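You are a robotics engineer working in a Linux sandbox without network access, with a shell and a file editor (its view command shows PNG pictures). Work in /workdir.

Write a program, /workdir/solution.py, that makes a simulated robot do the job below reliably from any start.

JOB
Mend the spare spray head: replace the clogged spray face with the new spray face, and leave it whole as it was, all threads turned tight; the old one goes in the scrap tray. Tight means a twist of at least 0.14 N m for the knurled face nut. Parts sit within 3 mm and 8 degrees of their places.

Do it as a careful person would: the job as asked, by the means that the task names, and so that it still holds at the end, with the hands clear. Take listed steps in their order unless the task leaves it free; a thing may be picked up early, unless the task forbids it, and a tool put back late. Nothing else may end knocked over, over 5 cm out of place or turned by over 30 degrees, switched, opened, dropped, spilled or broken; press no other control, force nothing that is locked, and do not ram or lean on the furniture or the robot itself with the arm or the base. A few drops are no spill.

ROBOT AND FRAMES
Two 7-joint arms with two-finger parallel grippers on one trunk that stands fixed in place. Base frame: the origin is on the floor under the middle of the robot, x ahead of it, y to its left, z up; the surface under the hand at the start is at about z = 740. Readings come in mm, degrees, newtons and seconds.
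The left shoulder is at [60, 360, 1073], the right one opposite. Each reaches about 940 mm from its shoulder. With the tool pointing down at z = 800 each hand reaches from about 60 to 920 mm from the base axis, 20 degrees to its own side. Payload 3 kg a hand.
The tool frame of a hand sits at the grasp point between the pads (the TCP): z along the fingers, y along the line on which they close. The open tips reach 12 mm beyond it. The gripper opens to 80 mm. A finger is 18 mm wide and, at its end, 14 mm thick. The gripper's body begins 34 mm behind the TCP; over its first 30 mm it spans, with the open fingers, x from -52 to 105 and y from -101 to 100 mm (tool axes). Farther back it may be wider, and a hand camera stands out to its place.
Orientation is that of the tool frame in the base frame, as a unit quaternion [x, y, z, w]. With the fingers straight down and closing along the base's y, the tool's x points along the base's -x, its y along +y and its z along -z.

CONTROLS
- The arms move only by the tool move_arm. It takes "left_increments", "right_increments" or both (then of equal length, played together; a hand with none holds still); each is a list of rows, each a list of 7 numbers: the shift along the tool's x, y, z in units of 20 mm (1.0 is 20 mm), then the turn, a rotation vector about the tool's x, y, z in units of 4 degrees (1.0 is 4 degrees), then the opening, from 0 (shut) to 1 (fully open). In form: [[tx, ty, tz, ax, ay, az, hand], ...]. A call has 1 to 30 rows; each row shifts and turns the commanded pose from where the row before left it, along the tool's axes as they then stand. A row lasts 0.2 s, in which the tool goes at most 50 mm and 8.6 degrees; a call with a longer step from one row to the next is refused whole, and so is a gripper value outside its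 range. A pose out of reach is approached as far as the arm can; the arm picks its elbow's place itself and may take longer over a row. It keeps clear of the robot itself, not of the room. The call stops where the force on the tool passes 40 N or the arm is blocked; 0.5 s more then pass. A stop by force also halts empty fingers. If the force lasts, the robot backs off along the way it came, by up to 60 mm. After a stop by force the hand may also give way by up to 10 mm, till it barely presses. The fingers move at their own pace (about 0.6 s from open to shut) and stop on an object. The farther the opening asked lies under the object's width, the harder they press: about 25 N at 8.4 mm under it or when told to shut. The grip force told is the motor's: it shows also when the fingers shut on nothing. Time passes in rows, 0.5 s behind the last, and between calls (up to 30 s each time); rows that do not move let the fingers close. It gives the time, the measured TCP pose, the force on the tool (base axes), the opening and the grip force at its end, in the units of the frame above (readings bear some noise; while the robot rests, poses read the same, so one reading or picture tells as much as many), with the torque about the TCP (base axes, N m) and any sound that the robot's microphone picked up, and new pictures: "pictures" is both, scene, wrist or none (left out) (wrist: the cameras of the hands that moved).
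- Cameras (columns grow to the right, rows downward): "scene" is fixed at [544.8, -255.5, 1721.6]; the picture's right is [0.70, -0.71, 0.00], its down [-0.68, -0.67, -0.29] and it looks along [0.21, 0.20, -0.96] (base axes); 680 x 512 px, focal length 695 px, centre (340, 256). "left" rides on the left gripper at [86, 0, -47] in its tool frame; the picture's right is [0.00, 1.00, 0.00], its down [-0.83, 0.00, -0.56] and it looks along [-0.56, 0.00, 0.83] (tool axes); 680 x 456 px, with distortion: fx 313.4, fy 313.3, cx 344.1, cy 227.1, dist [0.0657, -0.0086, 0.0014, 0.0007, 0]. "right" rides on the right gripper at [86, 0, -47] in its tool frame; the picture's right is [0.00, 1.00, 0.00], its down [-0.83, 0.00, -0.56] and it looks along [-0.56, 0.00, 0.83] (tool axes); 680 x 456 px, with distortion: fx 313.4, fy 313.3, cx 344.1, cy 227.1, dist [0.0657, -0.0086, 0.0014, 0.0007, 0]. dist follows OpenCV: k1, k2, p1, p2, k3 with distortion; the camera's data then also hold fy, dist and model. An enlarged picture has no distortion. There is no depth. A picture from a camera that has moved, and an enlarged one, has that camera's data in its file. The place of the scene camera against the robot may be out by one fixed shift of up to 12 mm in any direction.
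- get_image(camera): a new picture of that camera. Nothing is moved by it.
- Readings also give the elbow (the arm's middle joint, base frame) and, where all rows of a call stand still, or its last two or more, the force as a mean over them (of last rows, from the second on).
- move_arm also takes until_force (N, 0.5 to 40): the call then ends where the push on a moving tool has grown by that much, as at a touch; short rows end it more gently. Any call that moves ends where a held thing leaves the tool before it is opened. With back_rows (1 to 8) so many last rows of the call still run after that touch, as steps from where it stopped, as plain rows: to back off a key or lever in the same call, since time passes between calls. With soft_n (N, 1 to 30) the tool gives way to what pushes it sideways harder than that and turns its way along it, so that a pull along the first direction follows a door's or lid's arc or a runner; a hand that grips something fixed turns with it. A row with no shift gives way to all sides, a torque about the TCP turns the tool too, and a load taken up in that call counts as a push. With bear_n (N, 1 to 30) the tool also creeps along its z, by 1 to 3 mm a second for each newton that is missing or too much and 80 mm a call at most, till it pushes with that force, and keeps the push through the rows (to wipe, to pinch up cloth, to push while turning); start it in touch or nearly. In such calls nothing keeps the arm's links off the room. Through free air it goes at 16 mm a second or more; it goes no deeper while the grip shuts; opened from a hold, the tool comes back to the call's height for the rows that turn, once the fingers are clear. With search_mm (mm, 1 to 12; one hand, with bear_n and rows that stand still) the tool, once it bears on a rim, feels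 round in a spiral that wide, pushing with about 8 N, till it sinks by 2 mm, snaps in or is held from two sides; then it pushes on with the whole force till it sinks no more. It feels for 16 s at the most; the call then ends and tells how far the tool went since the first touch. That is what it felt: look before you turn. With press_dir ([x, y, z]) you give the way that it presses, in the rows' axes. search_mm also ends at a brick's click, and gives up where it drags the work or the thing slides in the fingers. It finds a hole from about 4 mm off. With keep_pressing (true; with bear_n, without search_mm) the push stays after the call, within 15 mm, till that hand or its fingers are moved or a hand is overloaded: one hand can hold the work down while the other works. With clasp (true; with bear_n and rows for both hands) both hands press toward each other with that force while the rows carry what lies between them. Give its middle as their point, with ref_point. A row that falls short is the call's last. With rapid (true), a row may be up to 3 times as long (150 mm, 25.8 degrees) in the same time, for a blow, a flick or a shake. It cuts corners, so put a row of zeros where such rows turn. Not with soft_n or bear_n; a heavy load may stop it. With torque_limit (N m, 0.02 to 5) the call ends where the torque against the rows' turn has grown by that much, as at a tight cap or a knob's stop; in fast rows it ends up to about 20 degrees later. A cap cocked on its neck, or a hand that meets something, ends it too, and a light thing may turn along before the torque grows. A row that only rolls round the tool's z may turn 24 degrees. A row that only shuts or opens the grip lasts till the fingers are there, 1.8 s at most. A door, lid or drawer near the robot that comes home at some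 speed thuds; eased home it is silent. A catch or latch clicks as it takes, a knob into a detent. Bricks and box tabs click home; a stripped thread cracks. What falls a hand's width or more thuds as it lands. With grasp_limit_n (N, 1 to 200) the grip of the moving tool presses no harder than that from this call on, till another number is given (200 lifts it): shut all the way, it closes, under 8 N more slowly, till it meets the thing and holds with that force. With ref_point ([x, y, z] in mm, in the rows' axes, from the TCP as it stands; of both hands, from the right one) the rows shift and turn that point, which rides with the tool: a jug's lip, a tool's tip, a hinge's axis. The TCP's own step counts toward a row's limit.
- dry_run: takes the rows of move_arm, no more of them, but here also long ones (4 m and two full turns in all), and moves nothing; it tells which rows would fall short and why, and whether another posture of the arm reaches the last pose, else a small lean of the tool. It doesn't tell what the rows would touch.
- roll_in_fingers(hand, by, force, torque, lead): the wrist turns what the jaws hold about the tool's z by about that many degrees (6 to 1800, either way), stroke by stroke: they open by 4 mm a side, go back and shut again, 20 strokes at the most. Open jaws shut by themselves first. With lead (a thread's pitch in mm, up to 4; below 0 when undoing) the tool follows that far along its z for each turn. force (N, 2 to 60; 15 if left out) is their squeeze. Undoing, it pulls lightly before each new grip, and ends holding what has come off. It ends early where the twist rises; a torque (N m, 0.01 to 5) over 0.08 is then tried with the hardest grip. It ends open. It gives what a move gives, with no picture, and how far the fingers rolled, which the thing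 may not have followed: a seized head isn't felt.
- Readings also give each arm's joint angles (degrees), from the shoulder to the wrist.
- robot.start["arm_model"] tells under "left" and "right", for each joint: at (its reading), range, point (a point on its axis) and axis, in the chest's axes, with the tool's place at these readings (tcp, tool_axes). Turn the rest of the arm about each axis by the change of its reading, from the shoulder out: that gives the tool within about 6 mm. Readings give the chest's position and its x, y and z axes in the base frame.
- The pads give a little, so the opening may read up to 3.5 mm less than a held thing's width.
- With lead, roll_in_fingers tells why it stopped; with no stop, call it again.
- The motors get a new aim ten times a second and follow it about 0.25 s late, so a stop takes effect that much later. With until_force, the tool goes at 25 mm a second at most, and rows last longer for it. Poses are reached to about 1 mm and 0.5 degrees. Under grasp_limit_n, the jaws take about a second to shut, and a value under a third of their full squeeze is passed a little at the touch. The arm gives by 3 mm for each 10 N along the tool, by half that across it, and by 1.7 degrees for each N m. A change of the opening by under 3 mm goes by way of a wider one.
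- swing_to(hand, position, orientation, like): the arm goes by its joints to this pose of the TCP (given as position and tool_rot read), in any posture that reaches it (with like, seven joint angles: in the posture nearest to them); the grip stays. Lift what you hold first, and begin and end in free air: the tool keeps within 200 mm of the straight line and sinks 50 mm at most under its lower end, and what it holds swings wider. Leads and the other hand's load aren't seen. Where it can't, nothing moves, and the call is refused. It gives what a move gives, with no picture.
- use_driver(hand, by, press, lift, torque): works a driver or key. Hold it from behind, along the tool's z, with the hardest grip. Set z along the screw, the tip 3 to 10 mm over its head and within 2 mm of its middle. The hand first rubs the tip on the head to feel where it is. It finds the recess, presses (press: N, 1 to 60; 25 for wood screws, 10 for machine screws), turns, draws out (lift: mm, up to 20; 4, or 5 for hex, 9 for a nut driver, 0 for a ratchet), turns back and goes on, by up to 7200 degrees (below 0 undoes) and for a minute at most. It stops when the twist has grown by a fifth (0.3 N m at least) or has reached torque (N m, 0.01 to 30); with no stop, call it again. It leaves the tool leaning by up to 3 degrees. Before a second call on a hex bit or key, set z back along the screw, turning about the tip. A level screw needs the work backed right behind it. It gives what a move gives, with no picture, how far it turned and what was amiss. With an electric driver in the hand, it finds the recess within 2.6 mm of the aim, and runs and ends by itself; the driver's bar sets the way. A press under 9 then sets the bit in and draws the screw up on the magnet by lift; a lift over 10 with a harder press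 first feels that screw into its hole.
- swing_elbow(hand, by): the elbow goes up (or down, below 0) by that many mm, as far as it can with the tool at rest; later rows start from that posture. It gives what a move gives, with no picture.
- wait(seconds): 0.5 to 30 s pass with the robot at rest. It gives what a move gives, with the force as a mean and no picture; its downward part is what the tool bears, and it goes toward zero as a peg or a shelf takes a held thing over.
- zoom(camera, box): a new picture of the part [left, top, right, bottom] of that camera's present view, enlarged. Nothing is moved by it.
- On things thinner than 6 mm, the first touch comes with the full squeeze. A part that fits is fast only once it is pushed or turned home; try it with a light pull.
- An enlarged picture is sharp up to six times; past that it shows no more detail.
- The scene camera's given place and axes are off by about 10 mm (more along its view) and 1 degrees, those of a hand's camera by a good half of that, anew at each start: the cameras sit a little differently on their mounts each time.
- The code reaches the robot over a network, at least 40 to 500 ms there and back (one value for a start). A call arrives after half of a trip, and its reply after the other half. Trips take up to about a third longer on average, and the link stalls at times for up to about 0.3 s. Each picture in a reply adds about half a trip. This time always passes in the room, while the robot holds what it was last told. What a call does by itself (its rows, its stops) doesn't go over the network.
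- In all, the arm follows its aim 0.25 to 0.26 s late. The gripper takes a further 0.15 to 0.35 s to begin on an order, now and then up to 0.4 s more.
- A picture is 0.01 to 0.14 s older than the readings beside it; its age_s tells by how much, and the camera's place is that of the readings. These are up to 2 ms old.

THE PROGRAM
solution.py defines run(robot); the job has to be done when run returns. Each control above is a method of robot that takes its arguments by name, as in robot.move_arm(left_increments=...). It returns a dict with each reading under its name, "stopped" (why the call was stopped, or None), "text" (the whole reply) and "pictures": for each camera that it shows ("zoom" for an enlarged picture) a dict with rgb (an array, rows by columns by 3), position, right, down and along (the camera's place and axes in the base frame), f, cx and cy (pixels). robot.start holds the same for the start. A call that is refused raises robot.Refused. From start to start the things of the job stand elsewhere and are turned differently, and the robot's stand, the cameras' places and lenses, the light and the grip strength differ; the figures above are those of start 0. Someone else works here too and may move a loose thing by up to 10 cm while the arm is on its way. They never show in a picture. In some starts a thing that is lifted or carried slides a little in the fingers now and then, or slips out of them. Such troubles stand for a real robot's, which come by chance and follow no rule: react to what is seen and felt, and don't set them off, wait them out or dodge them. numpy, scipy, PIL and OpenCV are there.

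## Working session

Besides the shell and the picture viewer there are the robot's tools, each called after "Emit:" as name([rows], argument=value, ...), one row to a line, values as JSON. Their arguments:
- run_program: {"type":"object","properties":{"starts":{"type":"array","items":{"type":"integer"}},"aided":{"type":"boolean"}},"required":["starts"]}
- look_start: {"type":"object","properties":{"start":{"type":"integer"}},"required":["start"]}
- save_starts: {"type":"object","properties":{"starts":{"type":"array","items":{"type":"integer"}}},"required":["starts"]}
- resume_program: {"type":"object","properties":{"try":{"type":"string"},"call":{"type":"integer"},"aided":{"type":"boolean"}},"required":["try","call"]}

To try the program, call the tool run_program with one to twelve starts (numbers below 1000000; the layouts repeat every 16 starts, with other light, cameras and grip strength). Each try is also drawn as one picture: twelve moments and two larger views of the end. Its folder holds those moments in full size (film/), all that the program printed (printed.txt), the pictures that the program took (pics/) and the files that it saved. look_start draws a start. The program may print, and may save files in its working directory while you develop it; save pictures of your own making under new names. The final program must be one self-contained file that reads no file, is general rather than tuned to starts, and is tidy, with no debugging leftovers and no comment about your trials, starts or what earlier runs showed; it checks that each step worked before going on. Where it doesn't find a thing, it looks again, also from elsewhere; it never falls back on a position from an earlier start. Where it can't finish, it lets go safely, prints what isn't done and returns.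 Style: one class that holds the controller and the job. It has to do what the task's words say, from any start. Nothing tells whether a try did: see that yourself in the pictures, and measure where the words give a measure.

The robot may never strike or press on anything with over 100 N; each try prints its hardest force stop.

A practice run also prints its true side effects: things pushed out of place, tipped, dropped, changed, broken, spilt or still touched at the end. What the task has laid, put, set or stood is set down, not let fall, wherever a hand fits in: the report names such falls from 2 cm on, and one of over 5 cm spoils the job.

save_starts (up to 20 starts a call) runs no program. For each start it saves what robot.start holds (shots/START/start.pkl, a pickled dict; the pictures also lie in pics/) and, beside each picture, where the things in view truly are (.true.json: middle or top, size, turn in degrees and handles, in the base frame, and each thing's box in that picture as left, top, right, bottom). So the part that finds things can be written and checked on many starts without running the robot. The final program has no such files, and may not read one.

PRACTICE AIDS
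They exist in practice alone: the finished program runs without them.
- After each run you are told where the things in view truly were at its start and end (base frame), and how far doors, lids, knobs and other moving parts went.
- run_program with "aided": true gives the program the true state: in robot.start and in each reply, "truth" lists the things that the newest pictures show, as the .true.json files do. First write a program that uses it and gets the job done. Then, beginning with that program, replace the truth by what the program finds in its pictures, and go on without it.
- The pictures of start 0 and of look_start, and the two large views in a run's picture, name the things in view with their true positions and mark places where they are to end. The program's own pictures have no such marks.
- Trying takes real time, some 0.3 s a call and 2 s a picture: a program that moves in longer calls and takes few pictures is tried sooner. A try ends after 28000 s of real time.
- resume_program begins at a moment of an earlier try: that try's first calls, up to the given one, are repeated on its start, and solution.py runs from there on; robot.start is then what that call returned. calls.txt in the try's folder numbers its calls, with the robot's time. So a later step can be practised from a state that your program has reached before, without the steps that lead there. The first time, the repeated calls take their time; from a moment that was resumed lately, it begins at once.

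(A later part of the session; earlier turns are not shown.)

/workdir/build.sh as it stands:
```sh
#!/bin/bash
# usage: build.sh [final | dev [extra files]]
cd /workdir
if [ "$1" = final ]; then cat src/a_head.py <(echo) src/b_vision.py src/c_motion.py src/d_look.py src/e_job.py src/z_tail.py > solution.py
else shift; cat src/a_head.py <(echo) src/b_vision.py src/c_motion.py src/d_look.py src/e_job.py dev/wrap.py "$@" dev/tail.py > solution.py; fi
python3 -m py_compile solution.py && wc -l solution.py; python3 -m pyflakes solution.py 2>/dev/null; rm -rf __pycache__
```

Emit:
run_program(starts=[66,67,70,76,78,80,81,84,87,90,92,95], aided=true)

```text
start 66: the program ran to its end; ended at 480 s after 270 calls; force stops 0; side effects: none; picture: runs/028_start66/film.png
truly, at the start (base frame, mm): spare spray valve middle [712.0, 36.0, 791.0], turned -125.0 degrees; new spray face middle [695.0, 229.0, 746.0], turned -14.0 degrees; bumper ring middle [735.0, 69.0, 820.0], turned -125.0 degrees; knurled face nut middle [735.0, 69.0, 840.0], turned -125.0 degrees; clogged spray face middle [735.0, 69.0, 824.0], turned -125.0 degrees; scrap top [800.0, -240.0, 744.0], turned -112.0 degrees; scrap tray middle [800.0, -240.0, 756.0], turned -112.0 degrees; spare parts pan middle [805.0, 250.0, 747.0], turned -90.0 degrees
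truly, at the end (base frame, mm): spare spray valve middle [712.0, 36.0, 791.0], turned -125.0 degrees; new spray face middle [735.0, 69.0, 824.0], turned -37.0 degrees; bumper ring middle [735.0, 69.0, 820.0], turned -104.0 degrees; knurled face nut middle [735.0, 69.0, 840.0], turned -134.0 degrees; clogged spray face middle [807.0, -243.0, 750.0], turned 175.0 degrees; scrap top [800.0, -240.0, 744.0], turned -112.0 degrees
Trying again: the bumper ring has left the fingers.

start 67: the program ran to its end; ended at 547 s after 287 calls; force stops 0; side effects: none; picture: runs/028_start67/film.png
truly, at the start (base frame, mm): spare spray valve middle [706.0, 19.0, 791.0], turned -112.0 degrees; new spray face middle [793.0, 285.0, 750.0], turned 161.0 degrees; bumper ring middle [720.0, 56.0, 820.0], turned -112.0 degrees; knurled face nut middle [720.0, 56.0, 840.0], turned -112.0 degrees; clogged spray face middle [720.0, 56.0, 824.0], turned -112.0 degrees; scrap top [779.0, -205.0, 744.0], turned -76.0 degrees; spare parts pan middle [755.0, 250.0, 747.0], turned -90.0 degrees; scrap tray middle [779.0, -205.0, 756.0], turned -76.0 degrees
truly, at the end (base frame, mm): spare spray valve middle [706.0, 19.0, 791.0], turned -112.0 degrees; new spray face middle [721.0, 55.0, 824.0], turned -173.0 degrees; bumper ring middle [721.0, 56.0, 820.0], turned -98.0 degrees; knurled face nut middle [721.0, 56.0, 840.0], turned 36.0 degrees; clogged spray face middle [786.0, -207.0, 750.0], turned -113.0 degrees; scrap top [779.0, -205.0, 744.0], turned -76.0 degrees; blue tape gun middle [714.0, 745.0, 769.0], turned 5.0 degrees
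Trying again: the knurled face nut has left the fingers.
Trying again: the knurled face nut has left the fingers.
Trying again: the knurled face nut has left the fingers.

start 70: the program ran to its end; ended at 572 s after 275 calls; force stops 0; side effects: none; picture: runs/028_start70/film.png
truly, at the start (base frame, mm): spare spray valve middle [654.0, 12.0, 791.0], turned -92.0 degrees; new spray face middle [776.0, 40.0, 746.0], turned 25.0 degrees; bumper ring middle [655.0, 52.0, 820.0], turned -92.0 degrees; knurled face nut middle [655.0, 52.0, 840.0], turned -92.0 degrees; clogged spray face middle [655.0, 52.0, 824.0], turned -92.0 degrees; scrap top [743.0, -182.0, 744.0], turned -97.0 degrees; scrap tray middle [743.0, -182.0, 756.0], turned -97.0 degrees; spare parts pan middle [705.0, 250.0, 747.0], turned -90.0 degrees
truly, at the end (base frame, mm): spare spray valve middle [653.0, 12.0, 791.0], turned -92.0 degrees; new spray face middle [654.0, 52.0, 824.0], turned -173.0 degrees; bumper ring middle [654.0, 52.0, 820.0], turned -24.0 degrees; knurled face nut middle [654.0, 52.0, 840.0], turned -102.0 degrees; clogged spray face middle [749.0, -182.0, 750.0], turned -152.0 degrees; scrap top [743.0, -182.0, 744.0], turned -97.0 degrees; spare parts pan middle [705.0, 250.0, 747.0], turned -90.0 degrees

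start 76: the program ran to its end; ended at 466 s after 277 calls; force stops 0; side effects: none; picture: runs/028_start76/film.png
truly, at the start (base frame, mm): spare spray valve middle [797.0, -91.0, 791.0], turned -101.0 degrees; new spray face middle [671.0, 155.0, 746.0], turned 144.0 degrees; bumper ring middle [805.0, -52.0, 820.0], turned -101.0 degrees; knurled face nut middle [805.0, -52.0, 840.0], turned -101.0 degrees; clogged spray face middle [805.0, -52.0, 824.0], turned -101.0 degrees; scrap top [813.0, -326.0, 744.0], turned -79.0 degrees; spare parts pan middle [805.0, 150.0, 747.0], turned -90.0 degrees; scrap tray middle [813.0, -326.0, 756.0], turned -79.0 degrees
truly, at the end (base frame, mm): spare spray valve middle [783.0, -92.0, 791.0], turned -93.0 degrees; new spray face middle [786.0, -52.0, 824.0], turned 84.0 degrees; bumper ring middle [785.0, -52.0, 820.0], turned -106.0 degrees; knurled face nut middle [785.0, -52.0, 840.0], turned -171.0 degrees; clogged spray face middle [821.0, -330.0, 750.0], turned -97.0 degrees; scrap top [813.0, -326.0, 744.0], turned -79.0 degrees; blue tape gun middle [763.0, 645.0, 769.0], turned 5.0 degrees
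Trying again: the fingers missed the new spray face.
Trying again: the bumper ring has left the fingers.

start 78: the program ran to its end; ended at 513 s after 275 calls; force stops 0; side effects: none; picture: runs/028_start78/film.png
truly, at the start (base frame, mm): spare spray valve middle [650.0, 7.0, 791.0], turned -109.0 degrees; new spray face middle [789.0, 256.0, 750.0], turned 108.0 degrees; bumper ring middle [663.0, 45.0, 820.0], turned -109.0 degrees; knurled face nut middle [663.0, 45.0, 840.0], turned -109.0 degrees; clogged spray face middle [663.0, 45.0, 824.0], turned -109.0 degrees; scrap top [771.0, -202.0, 744.0], turned -83.0 degrees; spare parts pan middle [755.0, 250.0, 747.0], turned -90.0 degrees; scrap tray middle [771.0, -202.0, 756.0], turned -83.0 degrees
truly, at the end (base frame, mm): spare spray valve middle [649.0, 8.0, 791.0], turned -108.0 degrees; new spray face middle [661.0, 47.0, 824.0], turned 105.0 degrees; bumper ring middle [661.0, 46.0, 820.0], turned -86.0 degrees; knurled face nut middle [661.0, 46.0, 840.0], turned -143.0 degrees; clogged spray face middle [776.0, -202.0, 750.0], turned -128.0 degrees; scrap top [771.0, -202.0, 744.0], turned -83.0 degrees; blue tape gun middle [713.0, 745.0, 769.0], turned 5.0 degrees

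start 80: the program ran to its end; ended at 479 s after 267 calls; force stops 0; side effects: none; picture: runs/028_start80/film.png
truly, at the start (base frame, mm): spare spray valve middle [690.0, -105.0, 791.0], turned -81.0 degrees; new spray face middle [833.0, -25.0, 746.0], turned 1.0 degrees; bumper ring middle [683.0, -65.0, 820.0], turned -81.0 degrees; knurled face nut middle [683.0, -65.0, 840.0], turned -81.0 degrees; clogged spray face middle [683.0, -65.0, 824.0], turned -81.0 degrees; scrap top [819.0, -314.0, 744.0], turned -118.0 degrees; spare parts pan middle [805.0, 150.0, 747.0], turned -90.0 degrees
truly, at the end (base frame, mm): spare spray valve middle [689.0, -104.0, 791.0], turned -80.0 degrees; new spray face middle [683.0, -65.0, 824.0], turned -117.0 degrees; bumper ring middle [683.0, -65.0, 820.0], turned -123.0 degrees; knurled face nut middle [683.0, -65.0, 840.0], turned -139.0 degrees; clogged spray face middle [827.0, -318.0, 750.0], turned -100.0 degrees; scrap top [819.0, -314.0, 744.0], turned -118.0 degrees; blue tape gun middle [763.0, 645.0, 769.0], turned 5.0 degrees
Trying again: the bumper ring has left the fingers.

start 81: the program ran to its end; ended at 458 s after 237 calls; force stops 0; side effects: none; picture: runs/028_start81/film.png
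truly, at the start (base frame, mm): spare spray valve middle [613.0, -89.0, 791.0], turned -86.0 degrees; new spray face middle [731.0, -86.0, 746.0], turned -29.0 degrees; bumper ring middle [610.0, -49.0, 820.0], turned -86.0 degrees; knurled face nut middle [610.0, -49.0, 840.0], turned -86.0 degrees; clogged spray face middle [610.0, -49.0, 824.0], turned -86.0 degrees; scrap top [752.0, -329.0, 744.0], turned -106.0 degrees; scrap tray middle [752.0, -329.0, 756.0], turned -106.0 degrees
truly, at the end (base frame, mm): spare spray valve middle [613.0, -89.0, 791.0], turned -86.0 degrees; new spray face middle [610.0, -49.0, 824.0], turned -178.0 degrees; bumper ring middle [610.0, -49.0, 820.0], turned -115.0 degrees; knurled face nut middle [610.0, -49.0, 840.0], turned -139.0 degrees; clogged spray face middle [759.0, -335.0, 750.0], turned -106.0 degrees; scrap top [752.0, -329.0, 744.0], turned -106.0 degrees; blue tape gun middle [664.0, 645.0, 769.0], turned 5.0 degrees; scrap tray middle [752.0, -329.0, 756.0], turned -106.0 degrees

start 84: the program ran to its end; ended at 514 s after 246 calls; force stops 0; side effects: none; picture: runs/028_start84/film.png
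truly, at the start (base frame, mm): spare spray valve middle [744.0, 126.0, 791.0], turned -83.0 degrees; new spray face middle [640.0, 273.0, 746.0], turned -14.0 degrees; bumper ring middle [739.0, 165.0, 820.0], turned -83.0 degrees; knurled face nut middle [739.0, 165.0, 840.0], turned -83.0 degrees; clogged spray face middle [739.0, 165.0, 824.0], turned -83.0 degrees; scrap top [776.0, -76.0, 744.0], turned -73.0 degrees; spare parts pan middle [755.0, 350.0, 747.0], turned -90.0 degrees; scrap tray middle [776.0, -76.0, 756.0], turned -73.0 degrees
truly, at the end (base frame, mm): spare spray valve middle [744.0, 127.0, 791.0], turned -83.0 degrees; new spray face middle [738.0, 166.0, 824.0], turned -30.0 degrees; bumper ring middle [739.0, 166.0, 820.0], turned -89.0 degrees; knurled face nut middle [739.0, 166.0, 840.0], turned -20.0 degrees; clogged spray face middle [778.0, -75.0, 750.0], turned -163.0 degrees; scrap top [776.0, -76.0, 744.0], turned -73.0 degrees; spare parts pan middle [755.0, 350.0, 747.0], turned -90.0 degrees

start 87: the program ran to its end; ended at 537 s after 261 calls; force stops 0; side effects: none; picture: runs/028_start87/film.png
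truly, at the start (base frame, mm): spare spray valve middle [725.0, 65.0, 791.0], turned -123.0 degrees; new spray face middle [766.0, 349.0, 750.0], turned -165.0 degrees; bumper ring middle [747.0, 98.0, 820.0], turned -123.0 degrees; knurled face nut middle [747.0, 98.0, 840.0], turned -123.0 degrees; clogged spray face middle [747.0, 98.0, 824.0], turned -123.0 degrees; scrap top [794.0, -183.0, 744.0], turned -86.0 degrees; scrap tray middle [794.0, -183.0, 756.0], turned -86.0 degrees
truly, at the end (base frame, mm): spare spray valve middle [724.0, 66.0, 791.0], turned -122.0 degrees; new spray face middle [746.0, 100.0, 824.0], turned -95.0 degrees; bumper ring middle [745.0, 100.0, 820.0], turned -94.0 degrees; knurled face nut middle [745.0, 100.0, 840.0], turned -151.0 degrees; clogged spray face middle [798.0, -182.0, 750.0], turned 177.0 degrees; scrap top [794.0, -183.0, 744.0], turned -86.0 degrees; spare parts pan middle [755.0, 300.0, 747.0], turned -90.0 degrees

start 90: the program ran to its end; ended at 487 s after 272 calls; force stops 0; side effects: none; picture: runs/028_start90/film.png
truly, at the start (base frame, mm): spare spray valve middle [789.0, 97.0, 791.0], turned -78.0 degrees; new spray face middle [654.0, 91.0, 746.0], turned 0.0 degrees; bumper ring middle [780.0, 136.0, 820.0], turned -78.0 degrees; knurled face nut middle [780.0, 136.0, 840.0], turned -78.0 degrees; clogged spray face middle [780.0, 136.0, 824.0], turned -78.0 degrees; scrap top [760.0, -133.0, 744.0], turned -76.0 degrees; scrap tray middle [760.0, -133.0, 756.0], turned -76.0 degrees; spare parts pan middle [755.0, 300.0, 747.0], turned -90.0 degrees
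truly, at the end (base frame, mm): spare spray valve middle [789.0, 98.0, 791.0], turned -77.0 degrees; new spray face middle [780.0, 137.0, 824.0], turned -6.0 degrees; bumper ring middle [780.0, 137.0, 820.0], turned -25.0 degrees; knurled face nut middle [780.0, 137.0, 840.0], turned -92.0 degrees; clogged spray face middle [763.0, -134.0, 750.0], turned -117.0 degrees; scrap top [760.0, -133.0, 744.0], turned -76.0 degrees; spare parts pan middle [755.0, 300.0, 747.0], turned -90.0 degrees

start 92: the program ran to its end; ended at 532 s after 269 calls; force stops 0; side effects: none; picture: runs/028_start92/film.png
truly, at the start (base frame, mm): spare spray valve middle [797.0, -91.0, 791.0], turned -101.0 degrees; new spray face middle [671.0, 155.0, 746.0], turned 144.0 degrees; bumper ring middle [805.0, -52.0, 820.0], turned -101.0 degrees; knurled face nut middle [805.0, -52.0, 840.0], turned -101.0 degrees; clogged spray face middle [805.0, -52.0, 824.0], turned -101.0 degrees; scrap top [812.0, -326.0, 744.0], turned -80.0 degrees; spare parts pan middle [805.0, 150.0, 747.0], turned -90.0 degrees
truly, at the end (base frame, mm): spare spray valve middle [782.0, -94.0, 791.0], turned -94.0 degrees; new spray face middle [786.0, -55.0, 824.0], turned 76.0 degrees; bumper ring middle [785.0, -54.0, 820.0], turned -98.0 degrees; knurled face nut middle [785.0, -54.0, 840.0], turned -141.0 degrees; clogged spray face middle [822.0, -328.0, 750.0], turned -94.0 degrees; scrap top [812.0, -326.0, 744.0], turned -80.0 degrees; blue tape gun middle [764.0, 645.0, 769.0], turned 5.0 degrees

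start 95: the program ran to its end; ended at 404 s after 227 calls; force stops 0; side effects: none; picture: runs/028_start95/film.png
truly, at the start (base frame, mm): spare spray valve middle [589.0, 114.0, 791.0], turned -84.0 degrees; new spray face middle [738.0, 139.0, 746.0], turned 5.0 degrees; bumper ring middle [585.0, 154.0, 820.0], turned -84.0 degrees; knurled face nut middle [585.0, 154.0, 840.0], turned -84.0 degrees; clogged spray face middle [585.0, 154.0, 824.0], turned -84.0 degrees; scrap top [689.0, -116.0, 744.0], turned -119.0 degrees; scrap tray middle [689.0, -116.0, 756.0], turned -119.0 degrees; spare parts pan middle [638.0, 350.0, 747.0], turned -89.0 degrees
truly, at the end (base frame, mm): spare spray valve middle [589.0, 114.0, 791.0], turned -84.0 degrees; new spray face middle [585.0, 154.0, 824.0], turned 63.0 degrees; bumper ring middle [585.0, 154.0, 820.0], turned -76.0 degrees; knurled face nut middle [585.0, 154.0, 840.0], turned 169.0 degrees; clogged spray face middle [686.0, -115.0, 750.0], turned -84.0 degrees; scrap top [689.0, -116.0, 744.0], turned -119.0 degrees; spare parts pan middle [639.0, 351.0, 747.0], turned -89.0 degrees; blue tape gun middle [614.0, 845.0, 769.0], turned 5.0 degrees
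```

```bash
cd /workdir; for d in runs/028_*; do echo "$d $(sed -n '/> tighten/,$p' $d/log.txt | grep -o "> tighten [0-9.]*\|< tighten [A-Za-z]*\|\]y[-0-9]*\|nut_height [-0-9.]*" | sed 's/. tighten//' | tr '\n' ' ') $(grep -o ' g[0-9.]*' $d/log.txt | sort -t g -k2 -n | tail -1)"; done; grep -h "MOVED" runs/028_*/log.txt | cut -c1-120 | head -30; for s in 66 67 76 80; do grep -h -B3 "has left the fingers" runs/028_start$s/log.txt | grep "held thing left" | cut -c1-90;  grep -h -A14 "has left the fingers" runs/028_start$s/log.txt | grep "< examine" | cut -c1-130; done
```

```text
runs/028_start66  0.18 ]y-128  True  0.27 ]y-134  False nut_height -0.10   g32.3
runs/028_start67  0.18 ]y42  True  0.27 ]y36  True nut_height -0.20   g34.8
runs/028_start70  0.18 ]y-96  True  0.27 ]y-102  True nut_height -0.30   g22.7
runs/028_start76  0.18 ]y-168  True  0.27 ]y-171  False nut_height -0.30   g20.8
runs/028_start78  0.18 ]y-139  True  0.27 ]y-143  False nut_height 0.00   g24.6
runs/028_start80  0.18 ]y-130  True  0.27 ]y-139  True nut_height -0.20   g33.2
runs/028_start81  0.18 ]y-130  True  0.27 ]y-139  False nut_height -0.10   g30.9
runs/028_start84  0.18 ]y-16  True  0.27 ]y-20  True nut_height -0.10   g33.4
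runs/028_start87  0.18 ]y-145  True  0.27 ]y-151  False nut_height 0.10   g24.6
runs/028_start90  0.18 ]y-85  True  0.27 ]y-92  True nut_height -0.10   g37.6
runs/028_start92  0.18 ]y-136  True  0.27 ]y-141  True nut_height -0.20   g31.6
runs/028_start95  0.18 ]y180  True  0.27 ]y169  True nut_height -0.10   g35.7
 MOVED knurled face nut [561.0, 120.0, 751.0] [504.0, 149.0, 751.0] 0.0 tilt 90
    MOVED knurled face nut [504.0, 149.0, 751.0] [485.0, 159.0, 751.0] -180.0 tilt 90
    MOVED bumper ring [498.0, 21.0, 754.0] [442.0, 33.0, 754.0] 5.0 tilt 0
 MOVED spare spray valve [797.0, -91.0, 791.0] [784.0, -93.0, 791.0] 7.0 tilt 0
 MOVED bumper ring [805.0, -52.0, 820.0] [786.0, -54.0, 821.0] 4.0 tilt 2
 MOVED knurled face nut [805.0, -52.0, 840.0] [787.0, -53.0, 840.0] 7.0 tilt 0
 MOVED clogged spray face [805.0, -52.0, 824.0] [787.0, -53.0, 824.0] 7.0 tilt 0
   MOVED new spray face [671.0, 155.0, 746.0] [613.0, 85.0, 746.0] -3.0 tilt 0
   MOVED new spray face [766.0, 349.0, 750.0] [755.0, 304.0, 750.0] -1.0 tilt 0
    MOVED new spray face [755.0, 304.0, 750.0] [744.0, 252.0, 750.0] 2.0 tilt 0
 MOVED spare spray valve [797.0, -91.0, 791.0] [783.0, -95.0, 791.0] 6.0 tilt 0
 MOVED bumper ring [805.0, -52.0, 820.0] [786.0, -55.0, 822.0] 0.0 tilt 1
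 MOVED knurled face nut [805.0, -52.0, 840.0] [787.0, -55.0, 840.0] 6.0 tilt 0
 MOVED clogged spray face [805.0, -52.0, 824.0] [787.0, -55.0, 824.0] 6.0 tilt 0
  . t294 n15 l 626.2,63.5,862.1 e0.1,0.2,-38 F0.9,-0.4,0.3 Tz0.0 o9.9 g0.0 j5,107,-4,42,-8
  . t166 n10 l 587.4,115.7,814.0 e-0.3,-0.1,-6 F0.5,0.2,0.6 Tz0.02 o0.0 g0.7 j0,120,0,30,1
    . t366 n7 l 518.7,56.6,792.6 e37.5,-19.3,-117 F-0.2,1.0,-0.3 Tz-0.01 o0.0 g0.0 j-34,11
    . t398 n11 r 506.9,28.9,786.2 e-34.6,20.1,60 F-0.4,0.4,-0.4 Tz0.02 o0.1 g3.4 j19,75,-2
  < examine False [587.9, 115.6, 804.9][0.0, 0.02, 1.0] true knurled f[485, 159, 751]y-27t90 cpu0.1
  . t288 n15 r 663.8,-94.4,850.2 e-0.1,-0.0,28 F0.9,0.6,0.6 Tz0.03 o0.0 g15.7 j7,102,-6,43
 . t190 n5 r 680.4,-65.1,867.1 e-0.2,-0.0,25 F-0.1,-0.3,-0.8 Tz-0.04 o17.5 g0.0 j20,94,-17
  < examine False [680.2, -65.2, 865.9][-0.0, 0.01, 1.0] true bumper ri[683, -65, 821]y-80t0 cpu0.2
```

```bash
cd /workdir; sed -n '/> fit_nut/,/> lower_onto_head/p' runs/028_start67/log.txt | grep -v "view \|fit_outline\|> hover\|> examine\|> read_part\|> plan_g\|> close_on\|> locate\|likely" | sed 's/j[-0-9,]* el[0-9]*//; s/stopped in row \([0-9]*\).*hand): \(.\{25\}\).* \(knurled f\[\)/STOP\1 \2 \3/; s/cpu.*//' | cut -c1-150 | head -90
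```

```text
> fit_nut knurled face nut
 > fetch knurled face nut
  > pick_up knurled face nut left
   < plan_grasp {hand=left position=[485.4, 159.9, 755.9] room=20}  
   . t353 n18 l 486.5,160.3,816.9 e-17.9,9.5,-117 F-0.7,0.1,0.4 Tz0.02 o79.8 g0.1   
   < read_part True [485.4, 160.5, 751.5][0.45, 0.89, 0.04] true knurled f[485, 159, 751]y-27t90 
   . t355 n3 l 485.8,162.2,783.9 e-17.6,9.2,-117 F0.5,-0.4,-0.2 Tz0.02 o42.0 g0.1   
   . t357 n6 l 486.6,161.2,757.2 e-17.6,9.2,-117 F0.1,-0.2,-0.1 Tz-0.01 o42.0 g0.1   
   . t357 n1 l 485.9,162.1,755.9 e-18.1,8.9,-117 F0.0,0.0,-0.5 Tz0.01 o42.0 g0.0   
    . t359 n1 l 485.8,161.6,755.9 e-18.1,8.9,-117 F-0.1,-0.0,-0.0 Tz-0.01 o21.4 g33.8   
   < close_on None offset [0.4, 0.0, 4.6][0.92, -0.0, -0.39] at [485.4, 160.5, 751.5] true knurled f[484, 159, 751]y-27t90 
   . t360 n2 l 485.1,161.5,785.9 e-18.1,8.9,-117 F-0.4,-0.7,-0.5 Tz0.0 o21.4 g33.6   knurled f[484, 159, 781]y-27t90
  > park [left]
   > set_down {hand=left position=[518.5, 57.0, 757.3] room=20}
    . t365 n10 l 518.9,56.5,800.0 e37.2,-19.3,-117 F-0.7,-0.3,0.1 Tz-0.01 o21.4 g0.0   knurled f[506, 32, 753]y-24t94
    . t366 n7 l 518.7,56.6,792.6 e37.5,-19.3,-117 F-0.2,1.0,-0.3 Tz-0.01 o0.0 g0.0  stopped in row 3 (left hand): the held thing left the tool; the co
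Trying again: the knurled face nut has left the fingers.
> recover knurled face nut
 . t367 n2 r 470.0,-520.1,999.9 e-0.2,-0.1,-0 F-0.2,-0.2,-0.5 Tz-0.01 o79.8 g0.0   
    . t370 n10 l 520.3,59.4,865.7 e-0.0,0.1,-138 F-0.3,-0.4,-0.3 Tz-0.02 o79.9 g0.0   
    . t374 n16 l 506.9,29.0,865.2 e0.3,-0.3,-22 F0.2,0.6,-0.6 Tz-0.04 o79.9 g0.1   
  < examine True [506.8, 28.0, 751.0][0.5, 0.87, 0.0] true knurled f[506, 28, 751]y-30t90 
> fit_nut knurled face nut
 > fetch knurled face nut
  > pick_up knurled face nut left
   < plan_grasp {hand=right position=[508.1, 30.3, 756.5] room=20}  
   . t382 n19 l 469.2,520.3,998.9 e-0.3,0.1,0 F-0.1,0.2,0.4 Tz0.0 o79.9 g0.0   
   SWING 383.6 [3.7, -14.3, -25.0, 144.4, -7.9, 48.7, -15.3] None
   . t388 n21 r 505.6,30.6,818.0 e-34.4,20.0,60 F0.5,0.3,-0.4 Tz-0.01 o79.8 g0.1   
   < read_part True [506.1, 26.7, 751.0][0.51, 0.86, 0.0] true knurled f[506, 28, 751]y-30t90 
   . t390 n3 r 508.3,29.3,783.1 e-34.9,20.0,60 F-0.3,0.0,0.7 Tz0.0 o44.5 g0.1   
   . t392 n6 r 507.3,29.3,757.3 e-34.7,19.8,60 F-0.4,0.3,-0.3 Tz-0.03 o41.7 g0.1   
   . t393 n1 r 507.1,29.1,756.0 e-34.5,20.1,60 F-0.4,0.0,0.1 Tz0.01 o41.7 g0.1   
    . t394 n1 r 507.2,29.1,755.9 e-34.5,20.1,60 F0.2,0.1,0.0 Tz0.02 o21.1 g34.4   
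   < close_on None offset [-1.1, -0.0, 5.4][-0.77, -0.0, -0.64] at [506.1, 26.7, 751.0] true knurled f[507, 28, 751]y-31t89 
   . t396 n2 r 507.1,28.9,786.4 e-34.5,20.1,60 F0.5,0.9,-0.2 Tz-0.02 o21.9 g0.0   knurled f[506, 17, 756]y-86t3
  > park [left]
   > set_down {hand=right position=[498.4, 17.2, 758.8] room=20}
    . t398 n11 r 506.9,28.9,786.2 e-34.6,20.1,60 F-0.4,0.4,-0.4 Tz0.02 o0.1 g3.4  stopped in row 1 (right hand): the held thing left the tool; the com
Trying again: the knurled face nut has left the fingers.
> recover knurled face nut
 . t399 n2 l 469.7,520.2,1000.1 e0.1,-0.1,0 F-0.7,-0.6,-0.1 Tz-0.04 o79.9 g0.0   
    . t402 n12 r 505.4,26.3,866.0 e0.1,0.2,26 F-1.4,0.3,0.0 Tz0.0 o79.9 g0.0   
    . t406 n17 r 505.0,11.5,865.9 e-0.0,-0.1,145 F0.2,0.2,0.5 Tz0.0 o79.9 g0.1   
  < examine True [504.5, 11.1, 750.5][0.0, 0.0, 1.0] true knurled f[505, 12, 750]y-80t0 
> fit_nut knurled face nut
 > fetch knurled face nut
  > pick_up knurled face nut left
   < plan_grasp {hand=left position=[504.5, 11.1, 759.0] room=20}  
   . t415 n21 r 469.6,-519.9,1000.8 e0.2,-0.1,0 F0.6,0.0,-0.4 Tz-0.02 o79.9 g0.1   
   . t419 n20 l 504.8,9.5,821.7 e-0.4,0.3,-80 F-0.6,0.0,0.2 Tz0.02 o79.9 g0.0   
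   < read_part True [504.6, 12.3, 750.5][0.0, 0.0, 1.0] true knurled f[505, 12, 750]y-80t0 
   . t421 n4 l 504.6,12.7,780.5 e0.4,-0.5,-80 F0.0,-0.2,0.3 Tz0.03 o42.5 g0.0   
   . t423 n5 l 504.7,12.5,759.2 e-0.2,-0.0,-80 F-0.1,0.7,-0.7 Tz-0.02 o42.5 g0.1   
    . t425 n1 l 504.5,12.7,759.4 e-0.3,0.4,-80 F-0.1,-0.0,0.2 Tz-0.01 o21.4 g34.4   
   < close_on None offset [-0.4, 0.0, 8.9][-0.0, -0.01, -1.0] at [504.6, 12.3, 750.5] true knurled f[505, 12, 751]y-80t0 
   . t426 n2 l 504.2,12.4,789.9 e-0.3,0.4,-80 F-0.1,0.3,-0.6 Tz-0.01 o21.4 g34.3   knurled f[504, 12, 781]y-80t0
 > lower_onto_head knurled face nut 75.00 12.00 16.50
```

```bash
cd /workdir; ./build.sh final; grep -n -i "truth\|practice\|debug\|trial\|open(\|pickle\|print(" solution.py; awk 'length>120' solution.py | wc -l; sed -n '/def tighten/,/def nut_height/p' solution.py; sed -n '/def attempt/,$p' solution.py; cp solution.py /workdir/dev/final_v1.py
```

```text
1401 solution.py
1372:                print(f"Trying again: {trouble}.")
1388:            print(f"Stopped: {trouble}. Not done: {'; '.join(step[0] for step in steps)}.")
1397:                print(f"While leaving: {trouble}.")
0
    def tighten(self, twist):
        """Turns the snug nut on slowly; tells whether it bore that twist before the pads slid over its knurl."""
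        present = np.mean([self.robot.wait(seconds=0.5)[f"{self.hand}_torque"][2] for _ in range(3)])
        return self.roll(60, step=3, torque_limit=max(0.02, float(twist - present)))

    def screw_on(self):
        """Runs the nut down in quick strokes, and tightens it from where it resists."""
        for stroke in range(1, 17):
            height = max(0.0, THREAD - stroke * PITCH * STROKE / 360)
            if self.roll(STROKE, torque_limit=SNUG):
                self.grip_nut_anew(self.wound_for(1), height)
                if self.tighten(TIGHT):
                    self.tighten(FIRM)
                    return
            self.grip_nut_anew(self.wound_for(1), height)
        raise LookupError("the nut does not get tight")

    def nut_height(self):
    def attempt(self, step, part):
        for tried in range(TRIES):
            try:
                if tried:
                    self.recover(part)
                return step(part)
            except (LookupError, ValueError, cv2.error) as trouble:
                print(f"Trying again: {trouble}.")
        raise RuntimeError("it went wrong too often")

    def mend(self):
        steps = [("find the spray head", self.prepare, None),
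                 ("take the nut off", self.strip, self.nut),
                 ("take the bumper ring off", self.strip, self.ring),
                 ("put the clogged face in the scrap tray", self.scrap, self.old),
                 ("fit the new face", self.fit_face, self.new),
                 ("fit the bumper ring", self.fit_ring, self.ring),
                 ("turn the nut tight", self.fit_nut, self.nut)]
        try:
            while steps:
                self.attempt(*steps[0][1:])
                steps.pop(0)
        except (RuntimeError, self.robot.Refused) as trouble:
            print(f"Stopped: {trouble}. Not done: {'; '.join(step[0] for step in steps)}.")
        self.withdraw()

    def withdraw(self):
        """Sets down whatever is held, and takes the hand clear of the work."""
        for leave in (lambda: self.recover(None), self.rest):
            try:
                leave()
            except (LookupError, RuntimeError, self.robot.Refused) as trouble:
                print(f"While leaving: {trouble}.")


def run(robot):
    SprayHeadRepair(robot).mend()
```

Emit:
run_program(starts=[1000,2001,3002,4003,5004,6005,7006,8007,9008,10009,11010,12011], aided=false)

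```text
start 1000: the program ran to its end; ended at 512 s after 262 calls; force stops 0; side effects: none; picture: runs/029_start1000/film.png
truly, at the start (base frame, mm): spare spray valve middle [639.0, -40.0, 791.0], turned -65.0 degrees; new spray face middle [589.0, 192.0, 746.0], turned 18.0 degrees; bumper ring middle [622.0, -3.0, 820.0], turned -65.0 degrees; knurled face nut middle [622.0, -3.0, 840.0], turned -65.0 degrees; clogged spray face middle [622.0, -3.0, 824.0], turned -65.0 degrees; scrap top [732.0, -262.0, 744.0], turned -94.0 degrees; scrap tray middle [732.0, -262.0, 756.0], turned -94.0 degrees; spare parts pan middle [705.0, 200.0, 747.0], turned -90.0 degrees
truly, at the end (base frame, mm): spare spray valve middle [638.0, -39.0, 791.0], turned -64.0 degrees; new spray face middle [621.0, -4.0, 824.0], turned -16.0 degrees; bumper ring middle [621.0, -3.0, 820.0], turned -47.0 degrees; knurled face nut middle [621.0, -3.0, 840.0], turned -74.0 degrees; clogged spray face middle [739.0, -263.0, 750.0], turned -104.0 degrees; scrap top [732.0, -262.0, 744.0], turned -94.0 degrees; blue tape gun middle [664.0, 695.0, 769.0], turned 5.0 degrees; scrap tray middle [732.0, -262.0, 756.0], turned -94.0 degrees
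Trying again: the fingers missed the clogged spray face.

start 2001: the program ran to its end; ended at 415 s after 242 calls; force stops 0; side effects: none; picture: runs/029_start2001/film.png
truly, at the start (base frame, mm): spare spray valve middle [613.0, -89.0, 791.0], turned -86.0 degrees; new spray face middle [731.0, -86.0, 746.0], turned -29.0 degrees; bumper ring middle [610.0, -49.0, 820.0], turned -86.0 degrees; knurled face nut middle [610.0, -49.0, 840.0], turned -86.0 degrees; clogged spray face middle [610.0, -49.0, 824.0], turned -86.0 degrees; scrap top [752.0, -329.0, 744.0], turned -106.0 degrees; spare parts pan middle [705.0, 150.0, 747.0], turned -90.0 degrees; scrap tray middle [752.0, -329.0, 756.0], turned -106.0 degrees
truly, at the end (base frame, mm): spare spray valve middle [613.0, -89.0, 791.0], turned -86.0 degrees; new spray face middle [610.0, -48.0, 824.0], turned -178.0 degrees; bumper ring middle [610.0, -49.0, 820.0], turned -115.0 degrees; knurled face nut middle [610.0, -49.0, 840.0], turned -136.0 degrees; clogged spray face middle [759.0, -334.0, 750.0], turned -106.0 degrees; scrap top [752.0, -329.0, 744.0], turned -106.0 degrees; blue tape gun middle [664.0, 645.0, 769.0], turned 5.0 degrees; scrap tray middle [752.0, -329.0, 756.0], turned -106.0 degrees

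start 3002: the program ran to its end; ended at 469 s after 256 calls; force stops 0; side effects: none; picture: runs/029_start3002/film.png
truly, at the start (base frame, mm): spare spray valve middle [789.0, 97.0, 791.0], turned -78.0 degrees; new spray face middle [654.0, 91.0, 746.0], turned 0.0 degrees; bumper ring middle [780.0, 136.0, 820.0], turned -78.0 degrees; knurled face nut middle [780.0, 136.0, 840.0], turned -78.0 degrees; clogged spray face middle [780.0, 136.0, 824.0], turned -78.0 degrees; scrap top [760.0, -133.0, 744.0], turned -76.0 degrees; scrap tray middle [760.0, -133.0, 756.0], turned -76.0 degrees
truly, at the end (base frame, mm): spare spray valve middle [789.0, 97.0, 791.0], turned -78.0 degrees; new spray face middle [780.0, 137.0, 824.0], turned -6.0 degrees; bumper ring middle [780.0, 137.0, 820.0], turned -24.0 degrees; knurled face nut middle [780.0, 137.0, 840.0], turned -93.0 degrees; clogged spray face middle [765.0, -133.0, 750.0], turned -117.0 degrees; scrap top [760.0, -133.0, 744.0], turned -76.0 degrees; spare parts pan middle [755.0, 300.0, 747.0], turned -90.0 degrees

start 4003: the program ran to its end; ended at 487 s after 255 calls; force stops 0; side effects: none; picture: runs/029_start4003/film.png
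truly, at the start (base frame, mm): spare spray valve middle [706.0, 19.0, 791.0], turned -112.0 degrees; new spray face middle [793.0, 285.0, 750.0], turned 162.0 degrees; bumper ring middle [720.0, 56.0, 820.0], turned -112.0 degrees; knurled face nut middle [720.0, 56.0, 840.0], turned -112.0 degrees; clogged spray face middle [720.0, 56.0, 824.0], turned -112.0 degrees; scrap top [779.0, -204.0, 744.0], turned -76.0 degrees; scrap tray middle [779.0, -204.0, 756.0], turned -76.0 degrees; spare parts pan middle [755.0, 250.0, 747.0], turned -90.0 degrees
truly, at the end (base frame, mm): spare spray valve middle [706.0, 19.0, 791.0], turned -111.0 degrees; new spray face middle [720.0, 57.0, 824.0], turned -174.0 degrees; bumper ring middle [720.0, 57.0, 820.0], turned -96.0 degrees; knurled face nut middle [720.0, 57.0, 840.0], turned 172.0 degrees; clogged spray face middle [785.0, -205.0, 750.0], turned -131.0 degrees; scrap top [779.0, -204.0, 744.0], turned -76.0 degrees; blue tape gun middle [713.0, 745.0, 769.0], turned 5.0 degrees

start 5004: the program ran to its end; ended at 460 s after 268 calls; force stops 0; side effects: none; picture: runs/029_start5004/film.png
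truly, at the start (base frame, mm): spare spray valve middle [797.0, -91.0, 791.0], turned -101.0 degrees; new spray face middle [671.0, 155.0, 746.0], turned 144.0 degrees; bumper ring middle [805.0, -52.0, 820.0], turned -101.0 degrees; knurled face nut middle [805.0, -52.0, 840.0], turned -101.0 degrees; clogged spray face middle [805.0, -52.0, 824.0], turned -101.0 degrees; scrap top [812.0, -326.0, 744.0], turned -80.0 degrees; spare parts pan middle [805.0, 150.0, 747.0], turned -90.0 degrees
truly, at the end (base frame, mm): spare spray valve middle [783.0, -96.0, 791.0], turned -94.0 degrees; new spray face middle [786.0, -57.0, 824.0], turned 78.0 degrees; bumper ring middle [786.0, -56.0, 820.0], turned -97.0 degrees; knurled face nut middle [786.0, -56.0, 840.0], turned -144.0 degrees; clogged spray face middle [818.0, -331.0, 750.0], turned -94.0 degrees; scrap top [812.0, -326.0, 744.0], turned -80.0 degrees; blue tape gun middle [764.0, 645.0, 769.0], turned 5.0 degrees

start 6005: the program ran to its end; ended at 468 s after 258 calls; force stops 0; side effects: none; picture: runs/029_start6005/film.png
truly, at the start (base frame, mm): spare spray valve middle [682.0, 17.0, 791.0], turned -80.0 degrees; new spray face middle [840.0, -19.0, 746.0], turned -99.0 degrees; bumper ring middle [675.0, 56.0, 820.0], turned -80.0 degrees; knurled face nut middle [675.0, 56.0, 840.0], turned -80.0 degrees; clogged spray face middle [675.0, 56.0, 824.0], turned -80.0 degrees; scrap top [787.0, -198.0, 744.0], turned -59.0 degrees; scrap tray middle [787.0, -198.0, 756.0], turned -59.0 degrees; spare parts pan middle [766.0, 250.0, 747.0], turned -91.0 degrees
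truly, at the end (base frame, mm): spare spray valve middle [681.0, 18.0, 791.0], turned -79.0 degrees; new spray face middle [673.0, 57.0, 824.0], turned -138.0 degrees; bumper ring middle [674.0, 57.0, 820.0], turned -76.0 degrees; knurled face nut middle [674.0, 57.0, 840.0], turned -110.0 degrees; clogged spray face middle [789.0, -199.0, 750.0], turned -79.0 degrees; scrap top [787.0, -198.0, 744.0], turned -59.0 degrees; blue tape gun middle [713.0, 745.0, 769.0], turned 5.0 degrees

start 7006: the program ran to its end; ended at 458 s after 251 calls; force stops 0; side effects: none; picture: runs/029_start7006/film.png
truly, at the start (base frame, mm): spare spray valve middle [650.0, 7.0, 791.0], turned -109.0 degrees; new spray face middle [789.0, 256.0, 750.0], turned 108.0 degrees; bumper ring middle [663.0, 45.0, 820.0], turned -109.0 degrees; knurled face nut middle [663.0, 45.0, 840.0], turned -109.0 degrees; clogged spray face middle [663.0, 45.0, 824.0], turned -109.0 degrees; scrap top [771.0, -202.0, 744.0], turned -83.0 degrees; scrap tray middle [771.0, -202.0, 756.0], turned -83.0 degrees; spare parts pan middle [755.0, 250.0, 747.0], turned -90.0 degrees
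truly, at the end (base frame, mm): spare spray valve middle [650.0, 8.0, 791.0], turned -108.0 degrees; new spray face middle [663.0, 45.0, 824.0], turned 81.0 degrees; bumper ring middle [663.0, 46.0, 820.0], turned -86.0 degrees; knurled face nut middle [663.0, 46.0, 840.0], turned -142.0 degrees; clogged spray face middle [776.0, -203.0, 750.0], turned -128.0 degrees; scrap top [771.0, -202.0, 744.0], turned -83.0 degrees; blue tape gun middle [714.0, 745.0, 769.0], turned 5.0 degrees

start 8007: the program ran to its end; ended at 425 s after 241 calls; force stops 0; side effects: none; picture: runs/029_start8007/film.png
truly, at the start (base frame, mm): spare spray valve middle [725.0, 65.0, 791.0], turned -123.0 degrees; new spray face middle [766.0, 349.0, 750.0], turned -165.0 degrees; bumper ring middle [746.0, 99.0, 820.0], turned -123.0 degrees; knurled face nut middle [746.0, 99.0, 840.0], turned -123.0 degrees; clogged spray face middle [746.0, 99.0, 824.0], turned -123.0 degrees; scrap top [794.0, -183.0, 744.0], turned -86.0 degrees; scrap tray middle [794.0, -183.0, 756.0], turned -86.0 degrees; spare parts pan middle [755.0, 300.0, 747.0], turned -90.0 degrees
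truly, at the end (base frame, mm): spare spray valve middle [725.0, 65.0, 791.0], turned -123.0 degrees; new spray face middle [746.0, 100.0, 824.0], turned -96.0 degrees; bumper ring middle [746.0, 99.0, 820.0], turned -94.0 degrees; knurled face nut middle [746.0, 99.0, 840.0], turned -150.0 degrees; clogged spray face middle [799.0, -186.0, 750.0], turned 177.0 degrees; scrap top [794.0, -183.0, 744.0], turned -86.0 degrees; spare parts pan middle [755.0, 300.0, 747.0], turned -90.0 degrees

start 9008: the program ran to its end; ended at 425 s after 246 calls; force stops 0; side effects: none; picture: runs/029_start9008/film.png
truly, at the start (base frame, mm): spare spray valve middle [690.0, -105.0, 791.0], turned -81.0 degrees; new spray face middle [833.0, -25.0, 746.0], turned 1.0 degrees; bumper ring middle [683.0, -66.0, 820.0], turned -81.0 degrees; knurled face nut middle [683.0, -66.0, 840.0], turned -81.0 degrees; clogged spray face middle [683.0, -66.0, 824.0], turned -81.0 degrees; scrap top [819.0, -314.0, 744.0], turned -118.0 degrees
truly, at the end (base frame, mm): spare spray valve middle [690.0, -105.0, 791.0], turned -81.0 degrees; new spray face middle [684.0, -66.0, 824.0], turned -113.0 degrees; bumper ring middle [683.0, -65.0, 820.0], turned -85.0 degrees; knurled face nut middle [683.0, -65.0, 840.0], turned -127.0 degrees; clogged spray face middle [829.0, -318.0, 750.0], turned -101.0 degrees; scrap top [819.0, -314.0, 744.0], turned -118.0 degrees; blue tape gun middle [764.0, 645.0, 769.0], turned 5.0 degrees

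start 10009: the program ran to its end; ended at 416 s after 227 calls; force stops 0; side effects: none; picture: runs/029_start10009/film.png
truly, at the start (base frame, mm): spare spray valve middle [717.0, -41.0, 791.0], turned -65.0 degrees; new spray face middle [635.0, 110.0, 746.0], turned -30.0 degrees; bumper ring middle [700.0, -5.0, 820.0], turned -65.0 degrees; knurled face nut middle [700.0, -5.0, 840.0], turned -65.0 degrees; clogged spray face middle [700.0, -5.0, 824.0], turned -65.0 degrees; scrap top [755.0, -287.0, 744.0], turned -81.0 degrees; spare parts pan middle [755.0, 200.0, 747.0], turned -90.0 degrees; scrap tray middle [755.0, -287.0, 756.0], turned -81.0 degrees
truly, at the end (base frame, mm): spare spray valve middle [716.0, -41.0, 791.0], turned -65.0 degrees; new spray face middle [699.0, -5.0, 824.0], turned 19.0 degrees; bumper ring middle [699.0, -5.0, 820.0], turned -86.0 degrees; knurled face nut middle [699.0, -5.0, 840.0], turned -102.0 degrees; clogged spray face middle [760.0, -288.0, 750.0], turned -65.0 degrees; scrap top [755.0, -287.0, 744.0], turned -81.0 degrees; blue tape gun middle [714.0, 695.0, 769.0], turned 5.0 degrees; scrap tray middle [755.0, -287.0, 756.0], turned -81.0 degrees

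start 11010: the program ran to its end; ended at 451 s after 274 calls; force stops 0; side effects: none; picture: runs/029_start11010/film.png
truly, at the start (base frame, mm): spare spray valve middle [712.0, 36.0, 791.0], turned -125.0 degrees; new spray face middle [695.0, 229.0, 746.0], turned -14.0 degrees; bumper ring middle [735.0, 69.0, 820.0], turned -125.0 degrees; knurled face nut middle [735.0, 69.0, 840.0], turned -125.0 degrees; clogged spray face middle [735.0, 69.0, 824.0], turned -125.0 degrees; scrap top [800.0, -240.0, 744.0], turned -112.0 degrees; scrap tray middle [800.0, -240.0, 756.0], turned -112.0 degrees; spare parts pan middle [805.0, 250.0, 747.0], turned -90.0 degrees
truly, at the end (base frame, mm): spare spray valve middle [712.0, 36.0, 791.0], turned -125.0 degrees; new spray face middle [736.0, 69.0, 824.0], turned -9.0 degrees; bumper ring middle [735.0, 69.0, 820.0], turned -89.0 degrees; knurled face nut middle [735.0, 69.0, 840.0], turned -152.0 degrees; clogged spray face middle [808.0, -241.0, 750.0], turned 155.0 degrees; scrap top [800.0, -240.0, 744.0], turned -112.0 degrees

start 12011: the program ran to its end; ended at 525 s after 257 calls; force stops 0; side effects: none; picture: runs/029_start12011/film.png
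truly, at the start (base frame, mm): spare spray valve middle [684.0, 48.0, 791.0], turned -84.0 degrees; new spray face middle [541.0, 286.0, 746.0], turned -1.0 degrees; bumper ring middle [679.0, 87.0, 820.0], turned -84.0 degrees; knurled face nut middle [679.0, 87.0, 840.0], turned -84.0 degrees; clogged spray face middle [679.0, 87.0, 824.0], turned -84.0 degrees; scrap top [680.0, -151.0, 744.0], turned -69.0 degrees; spare parts pan middle [655.0, 300.0, 747.0], turned -90.0 degrees; scrap tray middle [680.0, -151.0, 756.0], turned -69.0 degrees; spray head leaflet middle [900.0, 7.0, 873.0], turned -95.0 degrees
truly, at the end (base frame, mm): spare spray valve middle [684.0, 48.0, 791.0], turned -84.0 degrees; new spray face middle [680.0, 88.0, 824.0], turned -25.0 degrees; bumper ring middle [679.0, 88.0, 820.0], turned -38.0 degrees; knurled face nut middle [679.0, 88.0, 840.0], turned -163.0 degrees; clogged spray face middle [684.0, -151.0, 750.0], turned -50.0 degrees; scrap top [680.0, -151.0, 744.0], turned -69.0 degrees; spare parts pan middle [655.0, 300.0, 747.0], turned -90.0 degrees; blue tape gun middle [613.0, 795.0, 769.0], turned 5.0 degrees
Trying again: the knurled face nut has left the fingers.
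Trying again: something is in the hand's way.
```

```bash
cd /workdir; ls runs | tail -15; cat runs/029_start12011/printed.txt; echo ----; cat runs/029_start1000/printed.txt; diff solution.py dev/final_v1.py && echo same; wc -l solution.py
```

```text
028_start90
028_start92
028_start95
029_start1000
029_start10009
029_start11010
029_start12011
029_start2001
029_start3002
029_start4003
029_start5004
029_start6005
029_start7006
029_start8007
029_start9008
Trying again: the knurled face nut has left the fingers.
Trying again: something is in the hand's way.
----
Trying again: the fingers missed the clogged spray face.
same
1401 solution.py
```

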